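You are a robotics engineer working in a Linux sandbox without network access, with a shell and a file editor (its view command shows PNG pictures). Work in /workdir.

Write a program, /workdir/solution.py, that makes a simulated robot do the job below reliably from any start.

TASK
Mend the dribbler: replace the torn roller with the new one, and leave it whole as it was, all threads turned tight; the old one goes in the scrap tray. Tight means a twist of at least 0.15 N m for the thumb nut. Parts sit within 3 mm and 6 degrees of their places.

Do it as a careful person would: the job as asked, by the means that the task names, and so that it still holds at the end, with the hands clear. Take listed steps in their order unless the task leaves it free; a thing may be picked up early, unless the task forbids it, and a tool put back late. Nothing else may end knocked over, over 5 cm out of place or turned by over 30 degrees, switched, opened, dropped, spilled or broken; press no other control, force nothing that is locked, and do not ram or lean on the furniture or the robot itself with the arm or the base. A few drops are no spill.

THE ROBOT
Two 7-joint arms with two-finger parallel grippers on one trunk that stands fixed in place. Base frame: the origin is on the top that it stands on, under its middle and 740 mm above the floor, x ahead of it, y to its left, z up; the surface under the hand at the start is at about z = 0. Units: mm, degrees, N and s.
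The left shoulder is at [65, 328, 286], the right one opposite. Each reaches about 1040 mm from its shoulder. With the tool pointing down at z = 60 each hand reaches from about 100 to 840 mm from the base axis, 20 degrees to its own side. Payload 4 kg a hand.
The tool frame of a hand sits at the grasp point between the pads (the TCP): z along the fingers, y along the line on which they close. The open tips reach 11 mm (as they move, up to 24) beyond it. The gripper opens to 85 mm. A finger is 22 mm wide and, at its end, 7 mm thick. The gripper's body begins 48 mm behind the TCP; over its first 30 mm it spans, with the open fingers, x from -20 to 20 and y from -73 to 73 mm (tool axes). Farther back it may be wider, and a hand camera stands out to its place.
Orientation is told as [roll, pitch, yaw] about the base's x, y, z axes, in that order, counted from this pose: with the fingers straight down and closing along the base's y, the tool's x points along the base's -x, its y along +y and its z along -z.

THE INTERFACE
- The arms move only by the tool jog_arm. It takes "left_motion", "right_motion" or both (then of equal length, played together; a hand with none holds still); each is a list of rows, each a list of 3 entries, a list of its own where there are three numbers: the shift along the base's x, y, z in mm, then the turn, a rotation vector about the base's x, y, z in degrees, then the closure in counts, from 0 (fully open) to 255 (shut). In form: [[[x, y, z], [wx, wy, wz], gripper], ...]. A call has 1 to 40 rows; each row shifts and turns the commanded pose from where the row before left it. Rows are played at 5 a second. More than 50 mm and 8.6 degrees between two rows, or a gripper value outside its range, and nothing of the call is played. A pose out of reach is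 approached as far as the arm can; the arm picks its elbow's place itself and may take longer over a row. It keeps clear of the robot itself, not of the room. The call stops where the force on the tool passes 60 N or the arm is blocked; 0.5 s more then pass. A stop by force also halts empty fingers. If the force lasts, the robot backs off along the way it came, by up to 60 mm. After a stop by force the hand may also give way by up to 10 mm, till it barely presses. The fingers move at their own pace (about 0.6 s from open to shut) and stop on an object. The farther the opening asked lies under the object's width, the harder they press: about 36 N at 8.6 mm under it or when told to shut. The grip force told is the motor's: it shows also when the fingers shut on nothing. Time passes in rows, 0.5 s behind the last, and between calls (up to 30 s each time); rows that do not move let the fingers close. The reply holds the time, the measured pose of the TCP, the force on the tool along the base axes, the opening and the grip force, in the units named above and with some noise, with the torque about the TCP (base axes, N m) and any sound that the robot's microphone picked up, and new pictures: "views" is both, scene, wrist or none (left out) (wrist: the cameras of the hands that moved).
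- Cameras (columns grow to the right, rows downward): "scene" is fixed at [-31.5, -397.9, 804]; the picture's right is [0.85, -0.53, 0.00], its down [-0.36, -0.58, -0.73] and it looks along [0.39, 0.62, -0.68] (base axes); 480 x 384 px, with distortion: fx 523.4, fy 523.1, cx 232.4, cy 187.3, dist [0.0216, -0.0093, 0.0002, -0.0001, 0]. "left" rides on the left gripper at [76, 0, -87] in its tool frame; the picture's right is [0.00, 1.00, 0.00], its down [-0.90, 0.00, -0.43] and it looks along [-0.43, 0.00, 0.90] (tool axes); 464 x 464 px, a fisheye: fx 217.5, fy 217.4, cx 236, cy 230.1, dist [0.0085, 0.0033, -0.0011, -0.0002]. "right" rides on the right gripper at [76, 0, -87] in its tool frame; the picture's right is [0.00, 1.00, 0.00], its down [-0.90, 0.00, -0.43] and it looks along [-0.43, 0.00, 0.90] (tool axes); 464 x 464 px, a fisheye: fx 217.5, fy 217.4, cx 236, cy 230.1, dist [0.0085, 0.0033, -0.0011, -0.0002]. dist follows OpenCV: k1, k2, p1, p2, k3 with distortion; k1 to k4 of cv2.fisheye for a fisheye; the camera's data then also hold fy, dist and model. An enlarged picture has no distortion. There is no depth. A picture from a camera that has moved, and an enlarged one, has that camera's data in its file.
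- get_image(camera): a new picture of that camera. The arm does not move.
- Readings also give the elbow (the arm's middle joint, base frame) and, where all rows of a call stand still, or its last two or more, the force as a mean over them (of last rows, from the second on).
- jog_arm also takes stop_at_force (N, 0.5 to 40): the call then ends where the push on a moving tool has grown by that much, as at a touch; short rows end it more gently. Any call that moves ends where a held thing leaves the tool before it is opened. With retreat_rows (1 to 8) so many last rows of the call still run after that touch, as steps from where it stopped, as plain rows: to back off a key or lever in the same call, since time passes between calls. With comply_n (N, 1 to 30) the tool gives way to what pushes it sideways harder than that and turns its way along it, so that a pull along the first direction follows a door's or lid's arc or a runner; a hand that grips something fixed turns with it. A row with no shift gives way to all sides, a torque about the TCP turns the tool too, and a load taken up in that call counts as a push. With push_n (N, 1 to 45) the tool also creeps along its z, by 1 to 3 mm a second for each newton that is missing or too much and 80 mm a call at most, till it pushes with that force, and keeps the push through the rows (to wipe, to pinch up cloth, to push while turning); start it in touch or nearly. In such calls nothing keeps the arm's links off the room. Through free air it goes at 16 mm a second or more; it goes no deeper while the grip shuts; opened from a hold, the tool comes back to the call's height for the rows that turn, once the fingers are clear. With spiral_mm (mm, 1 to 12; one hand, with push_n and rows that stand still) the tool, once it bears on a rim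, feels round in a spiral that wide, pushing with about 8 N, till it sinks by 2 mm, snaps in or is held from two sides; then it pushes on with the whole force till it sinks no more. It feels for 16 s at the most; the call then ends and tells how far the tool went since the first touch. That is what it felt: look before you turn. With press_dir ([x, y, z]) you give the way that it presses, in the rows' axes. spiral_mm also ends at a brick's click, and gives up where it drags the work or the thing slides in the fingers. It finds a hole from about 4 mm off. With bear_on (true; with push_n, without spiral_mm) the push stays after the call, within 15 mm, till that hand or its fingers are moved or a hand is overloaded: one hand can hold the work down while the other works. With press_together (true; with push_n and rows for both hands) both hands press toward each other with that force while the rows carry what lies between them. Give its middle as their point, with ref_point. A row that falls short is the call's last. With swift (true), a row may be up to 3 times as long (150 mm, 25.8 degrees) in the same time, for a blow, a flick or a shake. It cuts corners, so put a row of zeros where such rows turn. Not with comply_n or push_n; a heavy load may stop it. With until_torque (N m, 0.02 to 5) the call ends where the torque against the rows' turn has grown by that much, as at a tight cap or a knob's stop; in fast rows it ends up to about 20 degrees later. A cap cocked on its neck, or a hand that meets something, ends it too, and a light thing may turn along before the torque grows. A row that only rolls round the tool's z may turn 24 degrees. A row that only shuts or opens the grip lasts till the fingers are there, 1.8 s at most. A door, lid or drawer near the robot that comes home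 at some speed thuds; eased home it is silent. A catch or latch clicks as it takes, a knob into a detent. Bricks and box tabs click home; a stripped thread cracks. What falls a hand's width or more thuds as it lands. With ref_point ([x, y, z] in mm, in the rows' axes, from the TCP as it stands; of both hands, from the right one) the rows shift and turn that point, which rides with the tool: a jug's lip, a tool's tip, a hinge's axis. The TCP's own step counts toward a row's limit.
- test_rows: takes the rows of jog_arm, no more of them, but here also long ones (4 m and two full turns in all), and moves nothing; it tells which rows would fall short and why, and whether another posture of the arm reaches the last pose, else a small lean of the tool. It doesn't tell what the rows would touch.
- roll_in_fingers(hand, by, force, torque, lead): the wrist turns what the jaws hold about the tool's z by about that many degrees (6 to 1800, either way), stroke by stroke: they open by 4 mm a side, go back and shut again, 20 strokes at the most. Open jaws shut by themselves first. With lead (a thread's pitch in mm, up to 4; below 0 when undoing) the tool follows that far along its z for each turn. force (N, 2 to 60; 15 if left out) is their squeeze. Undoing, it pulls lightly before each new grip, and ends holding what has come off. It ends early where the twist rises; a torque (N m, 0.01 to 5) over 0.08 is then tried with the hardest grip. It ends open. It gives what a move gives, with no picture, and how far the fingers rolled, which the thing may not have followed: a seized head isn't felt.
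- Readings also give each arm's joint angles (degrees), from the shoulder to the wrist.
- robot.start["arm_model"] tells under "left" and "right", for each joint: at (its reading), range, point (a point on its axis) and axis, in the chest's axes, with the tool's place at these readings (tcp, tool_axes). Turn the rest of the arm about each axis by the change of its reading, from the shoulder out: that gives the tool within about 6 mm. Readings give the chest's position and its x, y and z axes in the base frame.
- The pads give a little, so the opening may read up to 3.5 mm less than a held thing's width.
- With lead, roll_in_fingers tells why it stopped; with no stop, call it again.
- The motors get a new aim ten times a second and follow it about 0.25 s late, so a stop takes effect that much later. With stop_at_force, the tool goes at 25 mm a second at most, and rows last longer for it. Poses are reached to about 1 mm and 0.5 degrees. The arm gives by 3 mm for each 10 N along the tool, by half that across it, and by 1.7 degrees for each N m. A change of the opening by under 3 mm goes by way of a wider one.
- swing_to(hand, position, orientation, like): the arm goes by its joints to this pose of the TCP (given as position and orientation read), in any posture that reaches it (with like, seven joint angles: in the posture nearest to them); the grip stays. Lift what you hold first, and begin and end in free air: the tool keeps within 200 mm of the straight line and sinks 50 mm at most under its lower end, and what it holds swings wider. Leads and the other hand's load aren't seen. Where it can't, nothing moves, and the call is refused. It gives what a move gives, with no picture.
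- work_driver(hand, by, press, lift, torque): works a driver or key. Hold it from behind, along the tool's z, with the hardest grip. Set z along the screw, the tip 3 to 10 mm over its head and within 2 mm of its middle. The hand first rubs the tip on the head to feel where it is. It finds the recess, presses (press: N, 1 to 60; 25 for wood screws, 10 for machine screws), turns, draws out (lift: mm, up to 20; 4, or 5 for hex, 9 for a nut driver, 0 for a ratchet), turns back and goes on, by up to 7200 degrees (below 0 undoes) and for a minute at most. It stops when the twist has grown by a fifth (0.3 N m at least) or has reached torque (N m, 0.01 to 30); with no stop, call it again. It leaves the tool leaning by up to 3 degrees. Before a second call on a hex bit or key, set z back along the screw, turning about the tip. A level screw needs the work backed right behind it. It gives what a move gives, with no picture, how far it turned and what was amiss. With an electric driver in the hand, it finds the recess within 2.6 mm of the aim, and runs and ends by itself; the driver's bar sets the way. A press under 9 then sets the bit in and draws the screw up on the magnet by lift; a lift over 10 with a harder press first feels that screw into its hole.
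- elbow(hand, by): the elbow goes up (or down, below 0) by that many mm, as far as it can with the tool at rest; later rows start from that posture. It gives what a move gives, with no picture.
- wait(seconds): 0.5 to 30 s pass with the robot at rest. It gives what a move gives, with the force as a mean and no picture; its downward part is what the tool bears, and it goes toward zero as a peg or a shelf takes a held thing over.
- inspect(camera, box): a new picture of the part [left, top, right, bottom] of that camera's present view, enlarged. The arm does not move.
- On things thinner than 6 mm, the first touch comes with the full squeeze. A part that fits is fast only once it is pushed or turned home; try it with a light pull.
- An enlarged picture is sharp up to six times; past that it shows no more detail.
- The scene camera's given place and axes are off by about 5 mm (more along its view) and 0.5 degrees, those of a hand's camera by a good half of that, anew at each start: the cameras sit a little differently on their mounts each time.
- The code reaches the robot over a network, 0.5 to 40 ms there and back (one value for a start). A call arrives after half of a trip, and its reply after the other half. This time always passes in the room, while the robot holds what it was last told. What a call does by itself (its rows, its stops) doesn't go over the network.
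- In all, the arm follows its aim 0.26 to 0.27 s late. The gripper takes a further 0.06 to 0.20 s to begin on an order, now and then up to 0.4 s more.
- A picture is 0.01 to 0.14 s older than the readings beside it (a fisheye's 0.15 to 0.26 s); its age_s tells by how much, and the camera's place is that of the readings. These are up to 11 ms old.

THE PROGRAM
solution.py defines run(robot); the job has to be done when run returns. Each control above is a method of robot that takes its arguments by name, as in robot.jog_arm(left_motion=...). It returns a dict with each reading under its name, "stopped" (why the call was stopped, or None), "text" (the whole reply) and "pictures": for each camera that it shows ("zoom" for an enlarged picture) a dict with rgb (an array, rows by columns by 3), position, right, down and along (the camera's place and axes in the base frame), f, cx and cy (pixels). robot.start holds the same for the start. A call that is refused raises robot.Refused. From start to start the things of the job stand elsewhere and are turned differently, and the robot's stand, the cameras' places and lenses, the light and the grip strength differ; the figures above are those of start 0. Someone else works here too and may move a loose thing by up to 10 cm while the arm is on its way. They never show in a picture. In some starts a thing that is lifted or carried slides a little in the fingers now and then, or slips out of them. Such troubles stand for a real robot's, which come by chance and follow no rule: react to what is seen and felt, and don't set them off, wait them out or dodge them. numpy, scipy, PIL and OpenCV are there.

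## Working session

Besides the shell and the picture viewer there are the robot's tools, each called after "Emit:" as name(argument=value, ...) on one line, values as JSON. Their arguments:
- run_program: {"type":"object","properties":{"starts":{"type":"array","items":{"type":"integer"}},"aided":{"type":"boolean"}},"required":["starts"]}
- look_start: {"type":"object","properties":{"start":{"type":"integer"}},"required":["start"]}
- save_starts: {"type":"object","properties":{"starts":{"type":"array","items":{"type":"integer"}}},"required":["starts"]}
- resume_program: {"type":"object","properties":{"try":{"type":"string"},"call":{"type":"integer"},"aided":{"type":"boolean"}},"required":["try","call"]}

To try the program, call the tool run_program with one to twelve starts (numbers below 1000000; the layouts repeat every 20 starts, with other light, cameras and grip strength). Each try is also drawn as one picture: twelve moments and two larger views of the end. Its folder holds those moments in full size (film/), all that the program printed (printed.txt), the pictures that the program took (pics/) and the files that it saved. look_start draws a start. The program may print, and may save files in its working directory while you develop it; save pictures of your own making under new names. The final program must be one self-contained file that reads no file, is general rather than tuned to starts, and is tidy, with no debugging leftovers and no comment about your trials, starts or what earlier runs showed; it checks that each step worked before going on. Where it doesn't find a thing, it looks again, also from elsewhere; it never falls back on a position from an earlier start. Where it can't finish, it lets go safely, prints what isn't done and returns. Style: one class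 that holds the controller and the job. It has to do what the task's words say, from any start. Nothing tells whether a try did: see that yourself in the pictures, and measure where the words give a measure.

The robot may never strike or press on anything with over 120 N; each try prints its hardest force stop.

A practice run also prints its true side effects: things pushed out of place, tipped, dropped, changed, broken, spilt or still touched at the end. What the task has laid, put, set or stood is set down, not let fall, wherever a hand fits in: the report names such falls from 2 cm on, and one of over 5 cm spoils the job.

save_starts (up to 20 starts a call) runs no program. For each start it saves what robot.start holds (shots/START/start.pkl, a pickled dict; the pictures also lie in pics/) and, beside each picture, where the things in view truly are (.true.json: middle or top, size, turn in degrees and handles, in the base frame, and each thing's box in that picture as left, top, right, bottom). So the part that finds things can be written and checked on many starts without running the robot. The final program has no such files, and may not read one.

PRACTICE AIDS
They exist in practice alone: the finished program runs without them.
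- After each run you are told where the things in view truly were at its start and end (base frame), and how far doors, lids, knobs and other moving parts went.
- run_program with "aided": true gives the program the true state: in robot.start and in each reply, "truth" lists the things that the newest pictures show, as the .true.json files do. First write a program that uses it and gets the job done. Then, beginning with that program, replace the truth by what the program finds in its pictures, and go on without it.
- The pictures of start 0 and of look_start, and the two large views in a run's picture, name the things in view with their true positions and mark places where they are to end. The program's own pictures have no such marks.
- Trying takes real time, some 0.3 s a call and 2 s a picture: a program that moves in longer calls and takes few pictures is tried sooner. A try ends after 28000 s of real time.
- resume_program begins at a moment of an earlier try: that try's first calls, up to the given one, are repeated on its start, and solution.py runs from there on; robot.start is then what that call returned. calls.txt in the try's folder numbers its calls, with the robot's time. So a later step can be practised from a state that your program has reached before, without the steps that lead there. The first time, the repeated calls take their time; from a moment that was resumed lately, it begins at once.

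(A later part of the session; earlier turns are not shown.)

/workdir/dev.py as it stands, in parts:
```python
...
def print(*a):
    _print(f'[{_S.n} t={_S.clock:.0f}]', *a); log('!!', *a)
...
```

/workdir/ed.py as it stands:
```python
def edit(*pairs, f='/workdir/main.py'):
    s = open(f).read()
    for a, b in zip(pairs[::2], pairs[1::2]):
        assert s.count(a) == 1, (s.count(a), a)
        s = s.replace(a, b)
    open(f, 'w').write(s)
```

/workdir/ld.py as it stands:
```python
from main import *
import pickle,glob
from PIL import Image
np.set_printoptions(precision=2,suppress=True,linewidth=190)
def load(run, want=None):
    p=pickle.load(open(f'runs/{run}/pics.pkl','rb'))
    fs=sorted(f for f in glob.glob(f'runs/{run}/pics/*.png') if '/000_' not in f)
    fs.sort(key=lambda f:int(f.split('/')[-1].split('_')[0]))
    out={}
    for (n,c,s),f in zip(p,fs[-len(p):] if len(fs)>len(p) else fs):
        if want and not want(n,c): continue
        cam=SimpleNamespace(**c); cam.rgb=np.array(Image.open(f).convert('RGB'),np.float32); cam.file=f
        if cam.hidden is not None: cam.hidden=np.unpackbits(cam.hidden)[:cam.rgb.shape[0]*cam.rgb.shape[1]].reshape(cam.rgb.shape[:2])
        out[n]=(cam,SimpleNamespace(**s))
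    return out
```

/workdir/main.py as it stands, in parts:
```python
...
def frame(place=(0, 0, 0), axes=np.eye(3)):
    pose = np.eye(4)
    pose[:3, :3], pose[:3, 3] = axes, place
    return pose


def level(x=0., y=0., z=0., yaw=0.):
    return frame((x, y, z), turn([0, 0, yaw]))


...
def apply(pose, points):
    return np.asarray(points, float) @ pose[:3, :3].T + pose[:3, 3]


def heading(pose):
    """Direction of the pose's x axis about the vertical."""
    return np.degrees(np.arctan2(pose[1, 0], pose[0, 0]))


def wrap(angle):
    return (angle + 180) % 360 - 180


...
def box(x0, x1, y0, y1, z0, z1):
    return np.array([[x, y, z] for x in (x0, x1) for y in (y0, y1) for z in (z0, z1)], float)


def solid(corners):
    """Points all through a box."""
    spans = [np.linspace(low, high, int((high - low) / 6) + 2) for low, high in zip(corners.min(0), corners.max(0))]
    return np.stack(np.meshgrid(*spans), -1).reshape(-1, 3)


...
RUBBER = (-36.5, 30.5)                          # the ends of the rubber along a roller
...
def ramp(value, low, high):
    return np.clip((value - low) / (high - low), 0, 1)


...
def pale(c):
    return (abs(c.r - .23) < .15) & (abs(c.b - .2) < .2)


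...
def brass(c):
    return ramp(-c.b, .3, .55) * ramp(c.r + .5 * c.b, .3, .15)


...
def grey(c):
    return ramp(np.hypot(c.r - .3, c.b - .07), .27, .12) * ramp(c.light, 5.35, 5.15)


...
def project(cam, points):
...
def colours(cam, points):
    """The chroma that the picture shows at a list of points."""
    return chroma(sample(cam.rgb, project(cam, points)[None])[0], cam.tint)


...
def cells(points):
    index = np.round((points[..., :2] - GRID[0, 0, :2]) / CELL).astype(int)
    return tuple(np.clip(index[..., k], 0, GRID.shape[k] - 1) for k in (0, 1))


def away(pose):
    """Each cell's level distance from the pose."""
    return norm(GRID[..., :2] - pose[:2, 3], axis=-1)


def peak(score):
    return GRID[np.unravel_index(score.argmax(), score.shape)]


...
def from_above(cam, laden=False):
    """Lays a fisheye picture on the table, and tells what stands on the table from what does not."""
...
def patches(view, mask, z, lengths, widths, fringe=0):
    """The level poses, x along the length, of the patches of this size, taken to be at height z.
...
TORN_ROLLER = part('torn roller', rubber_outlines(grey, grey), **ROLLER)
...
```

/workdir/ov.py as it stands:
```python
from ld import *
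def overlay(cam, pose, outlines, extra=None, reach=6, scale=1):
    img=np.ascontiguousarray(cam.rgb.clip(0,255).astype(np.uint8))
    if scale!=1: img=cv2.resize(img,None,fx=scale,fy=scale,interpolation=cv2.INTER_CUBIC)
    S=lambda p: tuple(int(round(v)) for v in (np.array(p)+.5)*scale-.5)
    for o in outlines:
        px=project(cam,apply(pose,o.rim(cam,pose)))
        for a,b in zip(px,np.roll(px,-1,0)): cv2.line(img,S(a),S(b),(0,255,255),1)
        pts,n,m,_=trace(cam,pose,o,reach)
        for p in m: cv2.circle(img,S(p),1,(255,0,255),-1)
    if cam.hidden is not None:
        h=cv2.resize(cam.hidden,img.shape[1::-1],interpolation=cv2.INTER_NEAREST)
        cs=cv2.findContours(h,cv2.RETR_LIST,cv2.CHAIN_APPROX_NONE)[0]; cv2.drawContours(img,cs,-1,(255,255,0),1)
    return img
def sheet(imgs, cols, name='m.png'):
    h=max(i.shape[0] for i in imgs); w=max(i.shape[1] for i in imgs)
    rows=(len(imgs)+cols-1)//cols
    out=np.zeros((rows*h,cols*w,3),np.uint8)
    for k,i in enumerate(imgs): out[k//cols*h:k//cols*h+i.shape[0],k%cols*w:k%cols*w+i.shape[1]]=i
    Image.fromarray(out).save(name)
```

```bash
cd /workdir && cat > t34.py <<'EOF'
from ov import *
import sys,time
tops=pickle.load(open('torn_tops.pkl','rb'))
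def grey_bars(view, R=(.1,.05), L=(-.8,-.55), F=.5, T=.55):
    c = view.c
    shade = c.light - np.median(c.light[view.bare])
    rubber = ramp(np.hypot(c.r - .32, c.b - .04), *R) * ramp(shade, *L) * ramp(shade, .4, .25) * view.seen
    template = np.zeros((41, 41), np.float32)
    template[7:34, 18:23] = 1 / 135
    template[7:34, [11, 12, 28, 29]] = -F / 108
    yaws = np.arange(0, 180, 7.5)
    scores = np.array([cv2.filter2D(rubber.astype(np.float32), -1, ndimage.rotate(template, yaw, reshape=False, order=1)) for yaw in yaws])
    score = scores.max(0) * ndimage.maximum_filter(view.table, 21)
    found = []
    while score.max() > T:
        spot = peak(score)
        found.append((score.max(), level(*view.eye + (spot - view.eye) * (1 - 9 / view.eye[2]), yaws[scores[(..., *cells(spot))].argmax()])))
        score[away(frame(spot)) < 45] = 0
    return found
if __name__=='__main__':
  for run,n,cam,s in tops:
    if not s.t: continue
    cam.rgb=cam.rgb.astype(np.float32)
    p=np.array(s.t['centre']); v=from_above(cam); cam.rgb=None
    q=v.eye+(p-v.eye)*(v.eye[2]-9)/(v.eye[2]-p[2]); i,j=cells(q)
    if not v.seen[i,j]: continue
    t=time.time(); f=grey_bars(v,T=.4); t=time.time()-t
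    hit=[(round(float(k),2),int(norm(x[:2,3]-q[:2])),int(wrap(2*(heading(x)-s.t['yaw']))/2)) for k,x in f if norm(x[:2,3]-q[:2])<25]
    print(run,n,p,'d',int(norm(v.eye[:2]-p[:2])),'HIT' if hit else 'miss',hit,'false',[(round(float(k),2),*x[:2,3].astype(int).tolist()) for k,x in f if norm(x[:2,3]-q[:2])>=25][:4])
  print(t)
EOF
python3 t34.py > o.txt; grep -c HIT o.txt; grep -c miss o.txt; grep miss o.txt | cut -c1-170; echo; awk 'NR%4==0' o.txt | grep HIT | cut -c1-170; tail -1 o.txt
```

```text
191
1
019_start14 189 [444.  20.   9.] d 423 miss [] false [(0.77, 559, 397), (0.61, 453, 46), (0.52, 514, 391)]

019_start14 163 [444.  20.   9.] d 125 HIT [(0.97, 0, 2)] false [(0.99, 304, -556), (0.92, 509, -556), (0.88, 384, -556), (0.86, 492, 752)]
019_start14 173 [444.  20.   9.] d 94 HIT [(0.97, 2, 2)] false [(0.66, 459, 85), (0.59, 357, 153)]
019_start14 238 [444.  20.   9.] d 444 HIT [(0.99, 5, 2)] false [(1.0, 510, 390), (0.93, 465, 387), (0.92, 492, 795), (0.87, 555, 392)]
019_start14 306 [444.  20.   9.] d 212 HIT [(0.95, 8, 2)] false [(0.8, 520, 391), (0.77, 604, 303), (0.76, 749, 266), (0.75, 640, 111)]
019_start6 160 [414. -66.  35.] d 149 HIT [(0.71, 7, -8)] false [(0.89, 521, -558), (0.79, 294, -556), (0.78, 494, 748), (0.74, 564, -568)]
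019_start6 298 [414. -66.  35.] d 290 HIT [(0.69, 4, -23)] false [(0.69, 480, -556), (0.68, 368, 144), (0.62, 425, 750), (0.61, 370, 44)]
019_start6 320 [414. -66.  35.] d 116 HIT [(0.82, 4, -1)] false [(0.81, 515, 392), (0.76, 525, 233), (0.76, 337, -564), (0.65, 427, -552)]
020_start0 180 [564. -48.   9.] d 149 HIT [(1.0, 1, -1)] false [(0.67, 625, 105), (0.49, 746, 54), (0.45, 670, 103), (0.44, 527, 185)]
020_start10 156 [348.  71.  44.] d 56 HIT [(0.84, 10, -7)] false [(0.96, 419, -556), (0.85, 374, -554), (0.76, 355, 155), (0.69, 460, 216)]
020_start7 156 [384.  12.  29.] d 117 HIT [(0.99, 3, -6)] false [(0.75, 535, -559), (0.73, 543, 68), (0.65, 361, 64), (0.64, 318, -557)]
020_start9 175 [440.  49.   9.] d 396 HIT [(0.96, 3, -6)] false [(0.86, 389, 152), (0.78, 389, 52), (0.54, 374, 95), (0.5, 395, -109)]
020_start9 193 [440.  49.   9.] d 82 HIT [(0.96, 1, 1)] false [(0.64, 29, 16), (0.55, 358, 153), (0.53, 512, 85), (0.48, 557, 85)]
020_start9 217 [440.  49.   9.] d 117 HIT [(0.98, 1, -6)] false [(0.93, 308, -556), (0.84, 435, -568), (0.77, 390, -568), (0.77, 560, -572)]
020_start9 270 [440.  49.   9.] d 75 HIT [(0.99, 4, 1)] false [(0.55, 587, 53), (0.46, 355, 84), (0.44, 452, 160)]
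024_start0 511 [329.  98.  33.] d 90 HIT [(0.91, 5, -2)] false [(0.9, 527, 208), (0.84, 527, 306), (0.79, 349, -560), (0.76, 529, 253)]
024_start0 521 [329.  98.  33.] d 405 HIT [(0.89, 6, 5)] false [(0.86, 693, -626), (0.82, 648, -569), (0.81, 602, -569), (0.76, 532, -569)]
024_start0 545 [329.  98.  33.] d 137 HIT [(0.92, 4, -2)] false [(0.8, 526, 285), (0.66, 528, 240), (0.49, 522, 330), (0.43, 514, 121)]
024_start1 392 [422.  49.   9.] d 100 HIT [(1.0, 5, 0)] false [(0.93, 500, 750), (0.91, 390, -562), (0.9, 435, -562), (0.86, 304, -556)]
024_start10 516 [324.  62.  18.] d 81 HIT [(0.89, 11, 1)] false [(0.98, 417, -556), (0.86, 372, -556), (0.72, 355, 155), (0.72, 458, 214)]
024_start10 577 [326.  62.  18.] d 152 HIT [(0.91, 3, -6)] false [(0.9, 504, 76), (0.76, 554, -586), (0.76, 410, -555), (0.76, 306, -586)]
024_start10 638 [347.  78.  40.] d 35 HIT [(0.95, 7, -1)] false [(0.99, 306, -556), (0.92, 414, -562), (0.9, 517, 752), (0.88, 351, -560)]
024_start10 646 [347.  78.  40.] d 25 HIT [(0.97, 7, -1)] false [(0.82, 530, 83), (0.75, 358, 155), (0.7, 453, 95), (0.68, 575, 87)]
024_start10 662 [347.  78.  40.] d 325 HIT [(0.98, 10, -1)] false [(0.57, 379, 32), (0.4, 347, 111)]
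024_start10 709 [347.  78.  40.] d 34 HIT [(0.97, 7, -1)] false [(0.95, 439, -560), (0.92, 394, -560), (0.84, 349, -558), (0.83, 484, -556)]
024_start11 634 [313.  57.  18.] d 9 HIT [(0.99, 8, 1)] false [(0.97, 296, -550), (0.96, 503, 752), (0.91, 527, -556), (0.87, 548, 754)]
024_start11 745 [ 428. -138.    9.] d 214 HIT [(1.0, 0, 3)] false [(0.96, 505, 752), (0.94, 304, -554), (0.94, 525, -554), (0.86, 363, -554)]
024_start12 710 [ 351. -142.   45.] d 60 HIT [(1.0, 12, -1)] false [(0.66, 798, -620), (0.64, 356, 103), (0.59, 372, -158), (0.58, 389, 72)]
024_start12 742 [ 485. -195.    9.] d 111 HIT [(1.0, 1, 2)] false [(0.84, 794, -622), (0.64, 323, -94), (0.59, 364, 93), (0.59, 397, 62)]
024_start13 356 [340.  94.  33.] d 80 HIT [(0.98, 6, 2)] false [(0.86, 501, 192), (0.75, 494, 343), (0.71, 355, 155), (0.7, 499, 237)]
024_start13 396 [340.  94.  33.] d 414 HIT [(0.7, 15, 10)] false [(0.89, 610, -559), (0.76, 532, -571), (0.72, 290, -579), (0.65, 412, -632)]
024_start13 499 [340.  94.  33.] d 184 HIT [(0.93, 8, 2)] false [(0.97, 513, 9), (0.89, 507, 54), (0.8, 545, -21), (0.76, 380, -557)]
024_start16 593 [349. 100.  40.] d 58 HIT [(1.0, 1, 0)] false [(0.89, 435, -564), (0.83, 386, -564), (0.8, 318, -556), (0.79, 507, -558)]
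024_start16 640 [349. 100.  40.] d 190 HIT [(1.0, 3, 0)] false [(0.85, 562, 39), (0.78, 361, 64), (0.77, 564, 84), (0.75, 437, -557)]
024_start16 694 [295.  81.  14.] d 40 HIT [(0.99, 1, 1)] false [(0.91, 410, -564), (0.81, 323, -556), (0.79, 507, -556), (0.77, 552, -566)]
024_start17 331 [299.  50.  40.] d 76 HIT [(1.0, 10, 0)] false [(0.93, 379, -604), (0.8, 297, -618), (0.65, 467, 277), (0.61, 252, -624)]
024_start17 341 [299.  50.  40.] d 339 HIT [(1.0, 9, 0)] false [(0.98, 487, -70), (0.85, 439, -672), (0.85, 659, -668), (0.83, 579, -617)]
024_start17 423 [299.  50.  40.] d 340 HIT [(1.0, 11, 0)] false [(0.98, 487, -70), (0.87, 439, -670), (0.82, 653, -662), (0.81, 579, -619)]
024_start2 716 [159. -62.   9.] d 217 HIT [(1.0, 3, 1)] false [(0.94, 361, 100), (0.85, 330, 131), (0.79, 400, 47), (0.79, 461, -5)]
024_start4 333 [283. -30.   9.] d 85 HIT [(1.0, 8, -4)] false [(0.89, 531, -552), (0.77, 519, 756), (0.73, 361, 155), (0.64, 574, -562)]
024_start4 419 [350.  99.  45.] d 59 HIT [(1.0, 3, -2)] false [(0.92, 531, -554), (0.67, 359, 153), (0.66, 574, -564), (0.64, 517, 754)]
024_start4 427 [350.  99.  45.] d 44 HIT [(1.0, 2, -2)] false [(0.74, 448, 81), (0.68, 358, 153), (0.58, 455, 130), (0.46, 438, 38)]
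024_start4 443 [350.  99.  45.] d 311 HIT [(0.98, 2, -2)] false [(0.88, 740, 517), (0.86, 740, 454), (0.68, 359, 118), (0.57, 736, 562)]
024_start5 336 [396.  -4.  22.] d 88 HIT [(1.0, 6, 3)] false [(0.91, 533, -558), (0.73, 459, 466), (0.72, 361, 153), (0.71, 470, 509)]
024_start6 378 [349. 100.  40.] d 128 HIT [(1.0, 2, 0)] false [(0.72, 369, 144), (0.64, 478, -556), (0.63, 423, 748), (0.59, 189, 758)]
024_start6 388 [349. 100.  40.] d 427 HIT [(1.0, 8, 0)] false [(0.97, 575, 44), (0.97, 754, 166), (0.91, 701, 147), (0.76, 116, -636)]
024_start6 423 [349. 100.  40.] d 71 HIT [(1.0, 5, 0)] false [(0.73, 525, 235), (0.61, 531, 190), (0.55, 529, 145), (0.54, 515, 282)]
024_start6 629 [349. 100.  40.] d 417 HIT [(0.98, 11, 0)] false [(0.86, 393, 774), (0.61, 415, 813), (0.58, 34, 134), (0.53, 460, 803)]
0.7668135166168213
```

```bash
cd /workdir && cat > t35.py <<'EOF'
from ov import *
import sys,time
tops=pickle.load(open('torn_tops.pkl','rb'))
def grey_bars(view, R=(.1,.05), L=(-.8,-.55), F=.6, E=.7, T=.55):
    c = view.c
    shade = c.light - np.median(c.light[view.bare])
    rubber = ramp(np.hypot(c.r - .32, c.b - .04), *R) * ramp(shade, *L) * ramp(shade, .4, .25) * view.seen
    template = np.zeros((61, 61), np.float32)
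    template[16:45, 28:33] = 1 / 145
    template[16:45, [21, 22, 38, 39]] = -F / 116
    template[[2,3,4,56,57,58], 28:33] = -E / 30
    yaws = np.arange(0, 180, 7.5)
    scores = np.array([cv2.filter2D(rubber.astype(np.float32), -1, ndimage.rotate(template, yaw, reshape=False, order=1)) for yaw in yaws])
    score = scores.max(0) * ndimage.maximum_filter(view.table, 21)
    found = []
    while score.max() > T:
        spot = peak(score)
        pose=level(*view.eye + (spot - view.eye) * (1 - 9 / view.eye[2]), yaws[scores[(..., *cells(spot))].argmax()])
        g=max(brass(colours(view.cam, apply(pose, solid(box(s*26,s*46,-7,7,0,0))))).sum() for s in (1,-1))
        pts=lambda s: np.array([[s*x,y,0] for x in range(24,50,2) for y in range(-8,9,2)],float)
        g=max(brass(colours(view.cam, apply(pose, pts(s)))).mean() for s in (1,-1))
        found.append((score.max(), g, pose))
        score[away(frame(spot)) < 45] = 0
    return found
if __name__=='__main__':
  H=[];Fa=[]
  for run,n,cam,s in tops:
    if not s.t: continue
    cam.rgb=cam.rgb.astype(np.float32)
    p=np.array(s.t['centre']); v=from_above(cam)
    q=v.eye+(p-v.eye)*(v.eye[2]-9)/(v.eye[2]-p[2]); i,j=cells(q)
    if v.seen[i,j]:
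      f=grey_bars(v,T=.45)
      for k,g,x in f:
        d=norm(x[:2,3]-q[:2])
        if d<25: H.append((k,g,norm(v.eye[:2]-p[:2]),run,n))
        elif abs(x[1,3])<500 and x[0,3]<700: Fa.append((k,g,x[0,3],x[1,3],run,n))
    cam.rgb=None
  pickle.dump((H,Fa),open('o.pkl','wb'))
  print(len(H),len(Fa))
  print('weak hits'); [print(np.array(h[:3]),*h[3:]) for h in sorted(H)[:25]]
  print('low brass hits'); [print(np.array(h[:3]),*h[3:]) for h in sorted(H,key=lambda h:h[1])[:15]]
  print('strong false'); [print(np.array(h[:4]),*h[4:]) for h in sorted(Fa)[::-1][:15]]
  print('strong false brass'); [print(np.array(h[:4]),*h[4:]) for h in sorted([f for f in Fa if f[1]>.03])[::-1][:25]]
EOF
python3 t35.py
```

```text
190 608
weak hits
[  0.46   0.   360.26] 024_start10 654
[  0.52   0.05 323.24] 024_start6 386
[  0.54   0.   416.02] 024_start13 394
[  0.56   0.08 322.75] 024_start6 581
[  0.56   0.   256.32] 020_start0 176
[  0.59   0.   269.9 ] 024_start10 689
[  0.61   0.   242.3 ] 020_start0 178
[  0.61   0.11 264.53] 024_start13 401
[  0.61   0.   268.59] 024_start10 652
[  0.61   0.   338.65] 024_start10 650
[  0.64   0.01 259.8 ] 024_start13 486
[  0.65   0.   163.96] 020_start10 154
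[  0.65   0.1  169.38] 024_start10 640
[  0.66   0.   149.04] 019_start6 160
[  0.66   0.   290.9 ] 019_start6 298
[  0.67   0.01 414.44] 024_start13 396
[  0.68   0.   133.41] 019_start6 300
[  0.68   0.07 464.31] 019_start14 181
[  0.68   0.   237.64] 020_start9 206
[  0.68   0.05 168.4 ] 024_start10 796
[  0.71   0.   104.57] 019_start6 306
[  0.72   0.   146.39] 019_start6 176
[  0.75   0.   115.72] 019_start6 296
[  0.76   0.   186.35] 020_start7 158
[ 0.78  0.23 56.98] 020_start10 156
low brass hits
[  0.86   0.   151.54] 018_start2 163
[  0.94   0.   253.28] 019_start14 171
[  0.89   0.   256.27] 019_start14 292
[  0.66   0.   149.04] 019_start6 160
[  0.72   0.   146.39] 019_start6 176
[ 0.92  0.   91.74] 019_start6 294
[  0.75   0.   115.72] 019_start6 296
[  0.66   0.   290.9 ] 019_start6 298
[  0.68   0.   133.41] 019_start6 300
[  0.91   0.   275.11] 019_start6 304
[  0.71   0.   104.57] 019_start6 306
[  0.82   0.   116.51] 019_start6 320
[  0.56   0.   256.32] 020_start0 176
[  0.61   0.   242.3 ] 020_start0 178
[  0.65   0.   163.96] 020_start10 154
strong false
[  0.97   0.   490.98 -70.13] 024_start17 423
[  0.97   0.   487.03 -70.11] 024_start17 341
[  0.96   0.   490.97 -70.15] 024_start17 520
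[  0.92   0.   519.57 -17.58] 019_start14 166
[  0.91   0.   539.2  -19.61] 024_start13 354
[  0.91   0.   600.69 390.65] 024_start13 542
[  0.9    0.   466.94  23.71] 024_start4 433
[  0.87   0.   537.23 -19.56] 024_start13 499
[  0.85   0.01 549.11  97.82] 020_start0 178
[  0.84   0.01 547.12  95.88] 024_start0 509
[  0.83   0.   336.26 125.55] 018_start2 163
[  0.83   0.   519.61 -15.63] 019_start14 256
[  0.82   0.   640.01 115.8 ] 019_start14 181
[  0.82   0.   344.1  119.65] 024_start2 741
[  0.81   0.   519.7   78.26] 024_start10 640
strong false brass
[  0.64   0.03 540.15 100.48] 024_start0 519
```

```bash
cd /workdir && cat > t36.py <<'EOF'
from ov import *
tops=pickle.load(open('torn_tops.pkl','rb')); H,Fa=pickle.load(open('o.pkl','rb'))
T={(r,n):(c,s) for r,n,c,s in tops}
print([(t,sum(f[0]>t for f in Fa)) for t in (.6,.65,.7,.75,.8,.85)])
ims=[]
L=[(f[2],f[3],f[4],f[5],f[0]) for f in sorted(Fa)[::-1][2:26:2]]
for h in [h for h in sorted(H) if h[1]<.02 and h[0]>.55][::2][:12]:
    c,s=T[h[3:]]; e=c.pose[:3,3]; p=np.array(s.t['centre']); q=e+(p-e)*(e[2]-9)/(e[2]-p[2]); L.append((q[0],q[1],h[3],h[4],h[0]))
for x,y,r,n,k in L:
    cam,s=T[r,n]
    g=np.stack(np.meshgrid(np.arange(-80,80,.7)+x,np.arange(-80,80,.7)+y,[9.],indexing='ij'),-1)[:,:,0]
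    im=np.ascontiguousarray(cv2.remap(cam.rgb,*np.moveaxis(project(cam,g).astype(np.float32),-1,0),cv2.INTER_CUBIC))
    cv2.putText(im,f'{r[1:]} {n} {k:.2f}',(3,14),0,.45,(255,0,255),1); ims.append(im)
sheet(ims,6)
EOF
python3 t36.py
```

```text
[(0.6, np.int64(256)), (0.65, np.int64(170)), (0.7, np.int64(84)), (0.75, np.int64(34)), (0.8, np.int64(17)), (0.85, np.int64(8))]
```

View /workdir/m.png

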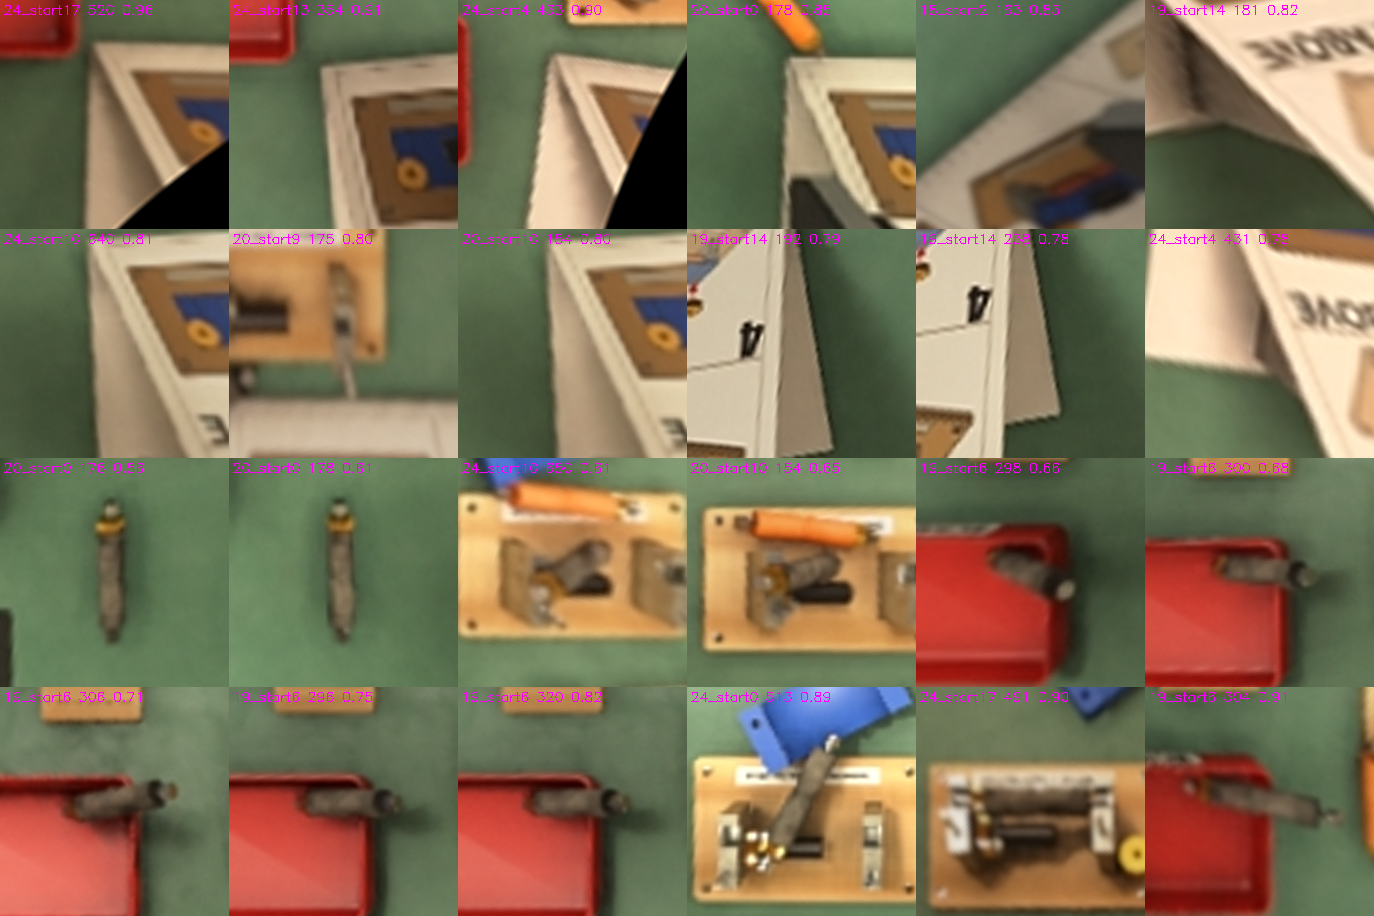

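```bash
cd /workdir && cat > t37.py <<'EOF'
from t35 import *
T={(r,n):(c,s) for r,n,c,s in tops}
for key in [('020_start0',176),('024_start0',513),('024_start17',491),('020_start10',154)]:
    cam,s=T[key]; cam.rgb=cam.rgb.astype(np.float32); v=from_above(cam)
    p=np.array(s.t['centre']); q=v.eye+(p-v.eye)*(v.eye[2]-9)/(v.eye[2]-p[2])
    for k,g,x in grey_bars(v,T=.5):
        if norm(x[:2,3]-q[:2])<25:
            print(key,k,g,x[:3,3],heading(x),s.t['yaw'])
            c=colours(cam,apply(x,[[u,0,0] for u in range(-48,49,4)])); print(c.r,c.b,c.light,sep='\n')
EOF
python3 t37.py
```

```text
('020_start0', 176) 0.55962944 0.0 [543.23 -49.89   9.  ] 0.0 -179.0
[-0.02 -0.02 -0.03 -0.03 -0.01  0.15  0.27  0.3   0.46  0.51  0.51  0.4   0.33  0.33  0.34  0.34  0.33  0.32  0.31  0.32  0.32  0.33  0.34  0.34  0.32]
[-0.03 -0.04 -0.04 -0.03 -0.06 -0.08  0.05 -0.04 -0.71 -0.62 -0.49 -0.13  0.02  0.06  0.05  0.04  0.05  0.04  0.04  0.04  0.03  0.03  0.03  0.03  0.04]
[4.89 4.87 4.85 4.81 4.62 4.46 5.04 4.88 4.59 5.04 4.91 4.68 4.59 4.68 4.69 4.67 4.73 4.72 4.76 4.79 4.86 4.88 4.85 4.81 4.83]
('024_start0', 513) 0.8934819 0.0026393645 [324.09  99.29   9.  ] 150.0 -28.0
[ 0.51  0.33  0.32  0.31  0.31  0.3   0.3   0.3   0.3   0.3   0.31  0.3   0.31  0.31  0.31  0.31  0.31  0.32  0.31  0.26  0.25  0.26  0.12 -0.22 -0.24]
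[-0.51  0.01  0.04  0.04  0.02  0.04  0.02  0.03  0.05  0.05  0.03  0.04  0.04  0.03  0.05  0.05  0.02  0.04  0.05  0.1   0.11  0.14  0.42  0.8   0.83]
[4.88 5.   4.98 4.92 4.86 4.93 4.92 4.93 4.97 4.87 4.78 4.83 4.96 4.97 5.07 5.14 5.04 5.06 5.02 4.94 5.03 5.1  5.09 5.17 5.31]
('024_start17', 491) 0.9003544 0.0 [281.02  51.91   9.  ] 89.99999999999999 -90.0
[0.4  0.41 0.39 0.34 0.34 0.35 0.34 0.33 0.35 0.35 0.34 0.34 0.34 0.34 0.34 0.33 0.33 0.33 0.33 0.35 0.36 0.29 0.26 0.24 0.28]
[-0.11 -0.16 -0.05  0.04  0.05  0.05  0.03  0.03  0.02  0.03  0.03  0.02  0.04  0.03  0.02  0.03  0.04  0.01  0.05  0.03  0.05  0.11  0.14  0.17  0.12]
[4.93 4.8  4.53 4.51 4.57 4.56 4.62 4.64 4.56 4.51 4.48 4.52 4.52 4.51 4.49 4.49 4.47 4.38 4.38 4.33 4.63 4.95 4.95 5.17 5.29]
('020_start10', 154) 0.64991534 0.0 [363.2   82.13   9.  ] 142.5 -83.0
[0.37 0.45 0.49 0.5  0.42 0.31 0.27 0.28 0.31 0.4  0.41 0.43 0.39 0.34 0.34 0.34 0.33 0.33 0.33 0.35 0.43 0.55 0.78 0.88 0.72]
[-0.15 -0.23 -0.28 -0.3  -0.15 -0.    0.04  0.06  0.08 -0.09 -0.15 -0.17 -0.06  0.02  0.04  0.04  0.02  0.01  0.06  0.04 -0.05 -0.14 -0.43 -0.75 -0.56]
[5.42 5.39 5.27 5.1  5.07 5.09 4.95 4.73 4.63 4.63 4.71 4.24 3.93 4.32 4.61 4.73 4.74 4.78 4.93 4.87 4.67 4.69 4.94 5.32 5.51]
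```

```bash
cd /workdir && cat > e16.py <<'EOF'
from ed import edit
edit('''def sightings(view, item):
''','''def grey_bars(view):
    """The level poses of the grey bars that are as large as a roller's rubber; if any has a gear, only those."""
    c, shade = view.c, view.c.light - np.median(view.c.light[view.bare])
    rubber = ramp(np.hypot(c.r - .32, c.b - .04), .1, .05) * ramp(shade, -.8, -.55) * ramp(shade, .4, .25) * view.seen
    bar = np.zeros((61, 61), np.float32)
    bar[16:45, 28:33], bar[16:45, [21, 22, 38, 39]], bar[[2, 3, 4, 56, 57, 58], 28:33] = 1 / 145, -.6 / 116, -.7 / 30
    yaws = np.arange(0, 180, 7.5)
    scores = np.array([cv2.filter2D(rubber.astype(np.float32), -1, ndimage.rotate(bar, yaw, reshape=False, order=1))
                       for yaw in yaws])
    score, geared, plain = scores.max(0) * ndimage.maximum_filter(view.table, 41), [], []
    while score.max() > .5:
        spot = peak(score)
        pose = level(*view.eye + (spot - view.eye) * (1 - 9 / view.eye[2]), yaws[scores[(..., *cells(spot))].argmax()])
        ends = [[side * x, y, 0] for side in (1, -1) for x in range(24, 50, 2) for y in range(-8, 9, 2)]
        flanks = [[x, y, 0] for x in range(-30, 31, 3) for y in (-28, -20, 20, 28)]
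        if brass(colours(view.cam, apply(pose, ends))).mean() > .02:
            geared.append(pose)
        elif score.max() > .65 and pale(colours(view.cam, apply(pose, flanks))).mean() < .15:
            plain.append(pose)
        score[away(frame(spot)) < 45] = 0
    return geared or plain


def sightings(view, item):
''','''        body = ndimage.binary_opening(grey(c) > .5, iterations=2)
        return [p @ level(-np.mean(RUBBER)) for p in patches(view, body, 9, (60, 105), (11, 28), 10)]
''','''        return [p @ level(-np.mean(RUBBER)) for p in grey_bars(view)]
''')
EOF
python3 e16.py; cat > t38.py <<'EOF'
from ov import *
tops=pickle.load(open('torn_tops.pkl','rb'))
hit=miss=0
for run,n,cam,s in tops:
    cam.rgb=cam.rgb.astype(np.float32); v=from_above(cam); f=sightings(v,TORN_ROLLER); cam.rgb=None
    f=[x for x in f if abs(x[1,3])<520 and x[0,3]<700]
    if not s.t:
        if f: print(run,n,'no truth',[x[:2,3].round().tolist() for x in f])
        continue
    p=np.array(s.t['centre']); q=v.eye+(p-v.eye)*(v.eye[2]-9)/(v.eye[2]-p[2])
    ok=[x for x in f if norm(x[:2,3]-q[:2])<28]; bad=[x[:2,3].round().tolist() for x in f if norm(x[:2,3]-q[:2])>=28]
    if v.seen[cells(q)]: hit+=bool(ok); miss+=not ok
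    if bad or (not ok and v.seen[cells(q)]): print(run,n,p,'d',int(norm(v.eye[:2]-p[:2])),'hit' if ok else 'MISS' if v.seen[cells(q)] else 'unseen',bad)
print(hit,miss)
EOF
python3 t38.py
```

```text
018_start2 163 [ 499. -182.   29.] d 151 hit [[289.0, -58.0]]
019_start14 171 [444.  20.   9.] d 253 MISS []
019_start14 189 [444.  20.   9.] d 423 MISS []
019_start14 292 [444.  20.   9.] d 256 MISS []
019_start6 160 [414. -66.  35.] d 149 hit [[362.0, 154.0]]
019_start6 176 [414. -66.  35.] d 146 hit [[362.0, 154.0]]
019_start6 294 [414. -66.  35.] d 91 hit [[537.0, 75.0]]
019_start6 296 [414. -66.  35.] d 115 MISS []
019_start6 298 [414. -66.  35.] d 290 MISS []
019_start6 306 [414. -66.  35.] d 104 MISS [[577.0, 42.0]]
019_start6 320 [414. -66.  35.] d 116 MISS []
020_start0 176 [564. -48.   9.] d 256 MISS [[362.0, 154.0]]
020_start0 178 [564. -48.   9.] d 242 MISS [[362.0, 67.0]]
020_start10 154 [348.  71.  44.] d 163 MISS []
020_start10 161 [348.  71.  44.] d 448 unseen [[395.0, -129.0]]
020_start7 156 [384.  12.  29.] d 117 MISS []
020_start9 173 [440.  49.   9.] d 182 MISS [[360.0, 166.0]]
020_start9 175 [440.  49.   9.] d 396 MISS [[395.0, 152.0]]
020_start9 187 [440.  49.   9.] d 181 MISS [[366.0, 167.0], [360.0, 65.0]]
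020_start9 189 [440.  49.   9.] d 33 MISS []
020_start9 191 [440.  49.   9.] d 236 MISS []
020_start9 193 [440.  49.   9.] d 82 MISS []
020_start9 197 [440.  49.   9.] d 412 MISS []
020_start9 206 [440.  49.   9.] d 237 MISS []
020_start9 217 [440.  49.   9.] d 117 MISS []
020_start9 247 [440.  49.   9.] d 412 MISS []
020_start9 265 [440.  49.   9.] d 383 MISS []
020_start9 270 [440.  49.   9.] d 75 MISS []
020_start9 325 [440.  49.   9.] d 379 MISS []
020_start9 346 [440.  49.   9.] d 627 unseen [[620.0, 217.0]]
024_start0 513 [329.  98.  33.] d 109 MISS []
024_start0 531 [329.  98.  33.] d 302 MISS []
024_start0 537 [329.  98.  33.] d 406 MISS []
024_start0 545 [329.  98.  33.] d 137 MISS [[525.0, 284.0]]
024_start0 599 [206.  23.   9.] d 124 hit [[362.0, 154.0]]
024_start1 337 [422.  49.   9.] d 98 MISS [[362.0, 156.0]]
024_start1 392 [422.  49.   9.] d 100 MISS [[362.0, 154.0]]
024_start1 422 [422.  49.   9.] d 395 MISS []
024_start10 512 [324.  62.  18.] d 13 MISS [[362.0, 156.0]]
024_start10 516 [324.  62.  18.] d 81 MISS [[321.0, 112.0], [356.0, 156.0]]
024_start10 518 [324.  62.  18.] d 131 MISS []
024_start10 556 [326.  62.  18.] d 11 MISS [[362.0, 156.0]]
024_start10 575 [326.  62.  18.] d 12 MISS [[362.0, 156.0]]
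024_start10 579 [326.  62.  18.] d 79 MISS [[356.0, 156.0]]
024_start10 581 [326.  62.  18.] d 132 MISS []
024_start10 613 [192. -22.   9.] d 153 hit [[362.0, 156.0]]
024_start10 650 [347.  78.  40.] d 338 MISS []
024_start10 652 [347.  78.  40.] d 268 MISS []
024_start10 654 [347.  78.  40.] d 360 MISS []
024_start10 662 [347.  78.  40.] d 325 MISS []
024_start10 665 [347.  78.  40.] d 360 MISS []
024_start10 689 [347.  78.  40.] d 269 MISS []
024_start10 914 [347.  78.  40.] d 359 MISS []
024_start11 690 [318.  73.  18.] d 24 hit [[362.0, 154.0]]
024_start11 716 [311.  60.  18.] d 14 hit [[362.0, 154.0]]
024_start12 710 [ 351. -142.   45.] d 60 MISS []
024_start12 714 [ 351. -142.   45.] d 78 MISS []
024_start13 339 [340.  94.  33.] d 48 MISS [[362.0, 154.0]]
024_start13 358 [340.  94.  33.] d 124 MISS []
024_start13 394 [340.  94.  33.] d 416 MISS []
024_start13 396 [340.  94.  33.] d 414 MISS []
024_start13 486 [340.  94.  33.] d 259 MISS [[337.0, 161.0]]
024_start13 540 [340.  94.  33.] d 299 MISS []
024_start13 542 [340.  94.  33.] d 332 MISS []
024_start13 547 [340.  94.  33.] d 406 MISS []
024_start16 593 [349. 100.  40.] d 58 MISS []
024_start16 640 [349. 100.  40.] d 190 MISS [[362.0, 65.0]]
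024_start16 642 [349. 100.  40.] d 79 MISS []
024_start16 644 [349. 100.  40.] d 134 hit [[367.0, 67.0]]
024_start16 669 [425.  15.  15.] d 111 hit [[362.0, 154.0]]
024_start16 694 [295.  81.  14.] d 40 MISS [[362.0, 154.0]]
024_start17 327 [299.  50.  40.] d 55 MISS []
024_start17 329 [299.  50.  40.] d 190 MISS [[310.0, 17.0]]
024_start17 333 [299.  50.  40.] d 130 MISS []
024_start17 335 [299.  50.  40.] d 44 MISS []
024_start17 341 [299.  50.  40.] d 339 MISS []
024_start17 355 [299.  50.  40.] d 373 MISS []
024_start17 423 [299.  50.  40.] d 340 MISS []
024_start17 491 [299.  50.  40.] d 208 MISS []
024_start17 520 [299.  50.  40.] d 341 MISS [[313.0, 28.0]]
024_start2 741 [ 321. -111.   47.] d 62 MISS []
024_start2 745 [ 321. -111.   47.] d 70 MISS [[249.0, 239.0]]
024_start4 336 [283. -30.   9.] d 72 hit [[360.0, 168.0], [362.0, 67.0]]
024_start4 393 [398. -33.  27.] d 107 hit [[362.0, 156.0]]
024_start4 421 [350.  99.  45.] d 194 MISS []
024_start4 423 [350.  99.  45.] d 75 MISS []
024_start4 425 [350.  99.  45.] d 128 MISS []
024_start4 427 [350.  99.  45.] d 44 MISS []
024_start4 433 [350.  99.  45.] d 305 MISS []
024_start4 485 [240.  27.   9.] d 87 hit [[362.0, 156.0]]
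024_start6 372 [349. 100.  40.] d 53 MISS []
024_start6 374 [349. 100.  40.] d 192 MISS [[362.0, 65.0]]
024_start6 376 [349. 100.  40.] d 77 MISS []
024_start6 378 [349. 100.  40.] d 128 MISS []
024_start6 380 [349. 100.  40.] d 46 MISS []
024_start6 384 [349. 100.  40.] d 374 hit [[368.0, 78.0]]
024_start6 391 [349. 100.  40.] d 233 MISS []
024_start6 396 [349. 100.  40.] d 190 MISS [[362.0, 67.0]]
024_start6 423 [349. 100.  40.] d 71 MISS []
109 83
```

```bash
cd /workdir && cat > t39.py <<'EOF'
from t35 import *
R=[]
for run,n,cam,s in tops:
    cam.rgb=cam.rgb.astype(np.float32); v=from_above(cam); tl=np.median(v.c.light[v.bare])
    q=None
    if s.t:
        p=np.array(s.t['centre']); q=v.eye+(p-v.eye)*(v.eye[2]-9)/(v.eye[2]-p[2])
    C=[]
    for k,g,x in grey_bars(v,T=.45):
        if abs(x[1,3])>520 or x[0,3]>700: continue
        fl=[colours(cam,apply(x,[[u,sd*y,0] for u in range(-30,31,3) for y in (18,24,30)])) for sd in (1,-1)]
        pl=[pale(c).mean() for c in fl]
        pw=[(pale(c)&(c.light>tl)).mean() for c in fl]
        en=[colours(cam,apply(x,[[sd*u,y,0] for u in range(24,50,2) for y in range(-8,9,2)])) for sd in (1,-1)]
        gb=max(ramp(-c.b,.35,.6).mean() for c in en)
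        C.append(dict(k=k,g=g,gb=gb,pl=max(pl),pw=max(pw),true=q is not None and norm(x[:2,3]-q[:2])<28,xy=x[:2,3].round()))
    R.append((run,n,q is not None and v.seen[cells(q)],q is not None and norm(v.eye[:2]-p[:2]),C)); cam.rgb=None
pickle.dump(R,open('o.pkl','wb'))
EOF
python3 t39.py; cat > t40.py <<'EOF'
import pickle,numpy as np,itertools
R=pickle.load(open('o.pkl','rb'))
A=[c for r in R for c in r[4]]
for t in (1,0):
    for f in ('k','g','gb','pl','pw'): print(t,f,np.percentile([c[f] for c in A if c['true']==t],[5,25,50,75,95]).round(2))
res=[]
for a,b,w,T,M in itertools.product((0,3,6),(0,.3,.6),('pl','pw'),(.6,.65,.7,.75),(.05,.1,.15)):
    hit=miss=fa=0
    for run,n,seen,d,C in R:
        S=[c['k']+a*min(c['g'],.04)-b*c[w] for c in C]
        K=[c for c,s in zip(C,S) if s>T and s>max(S)-M]
        if seen and d<280: hit+=any(c['true'] for c in K); miss+=not any(c['true'] for c in K)
        fa+=sum(not c['true'] for c in K)
    res.append((2*miss+fa,hit,miss,fa,a,b,w,T,M))
for r in sorted(res)[:14]: print(r)
EOF
python3 t40.py
```

```text
1 k [0.61 0.9  0.96 0.99 1.  ]
1 g [0.   0.   0.02 0.07 0.15]
1 gb [0.   0.01 0.05 0.11 0.26]
1 pl [0.   0.08 0.27 0.52 0.79]
1 pw [0.   0.01 0.25 0.46 0.7 ]
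0 k [0.46 0.51 0.58 0.66 0.77]
0 g [0. 0. 0. 0. 0.]
0 gb [0.   0.   0.   0.   0.01]
0 pl [0.   0.14 0.4  0.84 1.  ]
0 pw [0.   0.03 0.25 0.63 1.  ]
(24, 129, 10, 4, 6, 0.3, 'pw', 0.7, 0.05)
(27, 129, 10, 7, 6, 0.3, 'pw', 0.7, 0.1)
(27, 133, 6, 15, 6, 0.3, 'pw', 0.65, 0.05)
(27, 134, 5, 17, 6, 0.3, 'pl', 0.6, 0.05)
(30, 125, 14, 2, 6, 0.3, 'pw', 0.75, 0.05)
(30, 127, 12, 6, 3, 0.3, 'pw', 0.7, 0.05)
(30, 129, 10, 10, 6, 0.3, 'pl', 0.65, 0.05)
(30, 135, 4, 22, 6, 0.3, 'pl', 0.6, 0.1)
(31, 125, 14, 3, 6, 0.3, 'pw', 0.75, 0.1)
(31, 133, 6, 19, 6, 0.3, 'pw', 0.65, 0.1)
(32, 124, 15, 2, 6, 0.3, 'pl', 0.75, 0.05)
(32, 125, 14, 4, 6, 0.3, 'pl', 0.7, 0.05)
(32, 129, 10, 12, 3, 0.3, 'pw', 0.7, 0.1)
(33, 124, 15, 3, 6, 0.3, 'pl', 0.75, 0.1)
```

```bash
cd /workdir && cat > e17.py <<'EOF'
from ed import edit
edit('''    """The level poses of the grey bars that are as large as a roller's rubber; if any has a gear, only those."""
''','''    """The level poses of the bars that look most like the torn roller: grey, of its size, with brass at an end."""
''','''    score, geared, plain = scores.max(0) * ndimage.maximum_filter(view.table, 41), [], []
    while score.max() > .5:
        spot = peak(score)
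        pose = level(*view.eye + (spot - view.eye) * (1 - 9 / view.eye[2]), yaws[scores[(..., *cells(spot))].argmax()])
        ends = [[side * x, y, 0] for side in (1, -1) for x in range(24, 50, 2) for y in range(-8, 9, 2)]
        flanks = [[x, y, 0] for x in range(-30, 31, 3) for y in (-28, -20, 20, 28)]
        if brass(colours(view.cam, apply(pose, ends))).mean() > .02:
            geared.append(pose)
        elif score.max() > .65 and pale(colours(view.cam, apply(pose, flanks))).mean() < .15:
            plain.append(pose)
        score[away(frame(spot)) < 45] = 0
    return geared or plain
''','''    score, found = scores.max(0) * ndimage.maximum_filter(view.table, 41), []
    end, flank = solid(box(24, 48, -8, 8, 0, 0)), solid(box(-30, 30, 18, 30, 0, 0))
    while score.max() > .5:
        spot = peak(score)
        pose = level(*view.eye + (spot - view.eye) * (1 - 9 / view.eye[2]), yaws[scores[(..., *cells(spot))].argmax()])
        gear, paper = (max(colour(colours(view.cam, apply(pose, side * points))).mean() for side in (1, -1))
                       for colour, points in ((brass, end), (pale, flank)))
        found.append((score.max() + 6 * min(gear, .04) - .3 * paper, pose))
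        score[away(frame(spot)) < 45] = 0
    return [pose for merit, pose in found if merit > .6]
''')
EOF
python3 e17.py; grep -n "sightings(" main.py
```

```text
582:def sightings(view, item):
997:        found = [pose for pose in sightings(view, item) if inland[cells(pose[:3, 3])] > 40
1431:        on_rim = any(reaches_over_rim(pose, tray) for pose in sightings(self.view, TORN_ROLLER))
```

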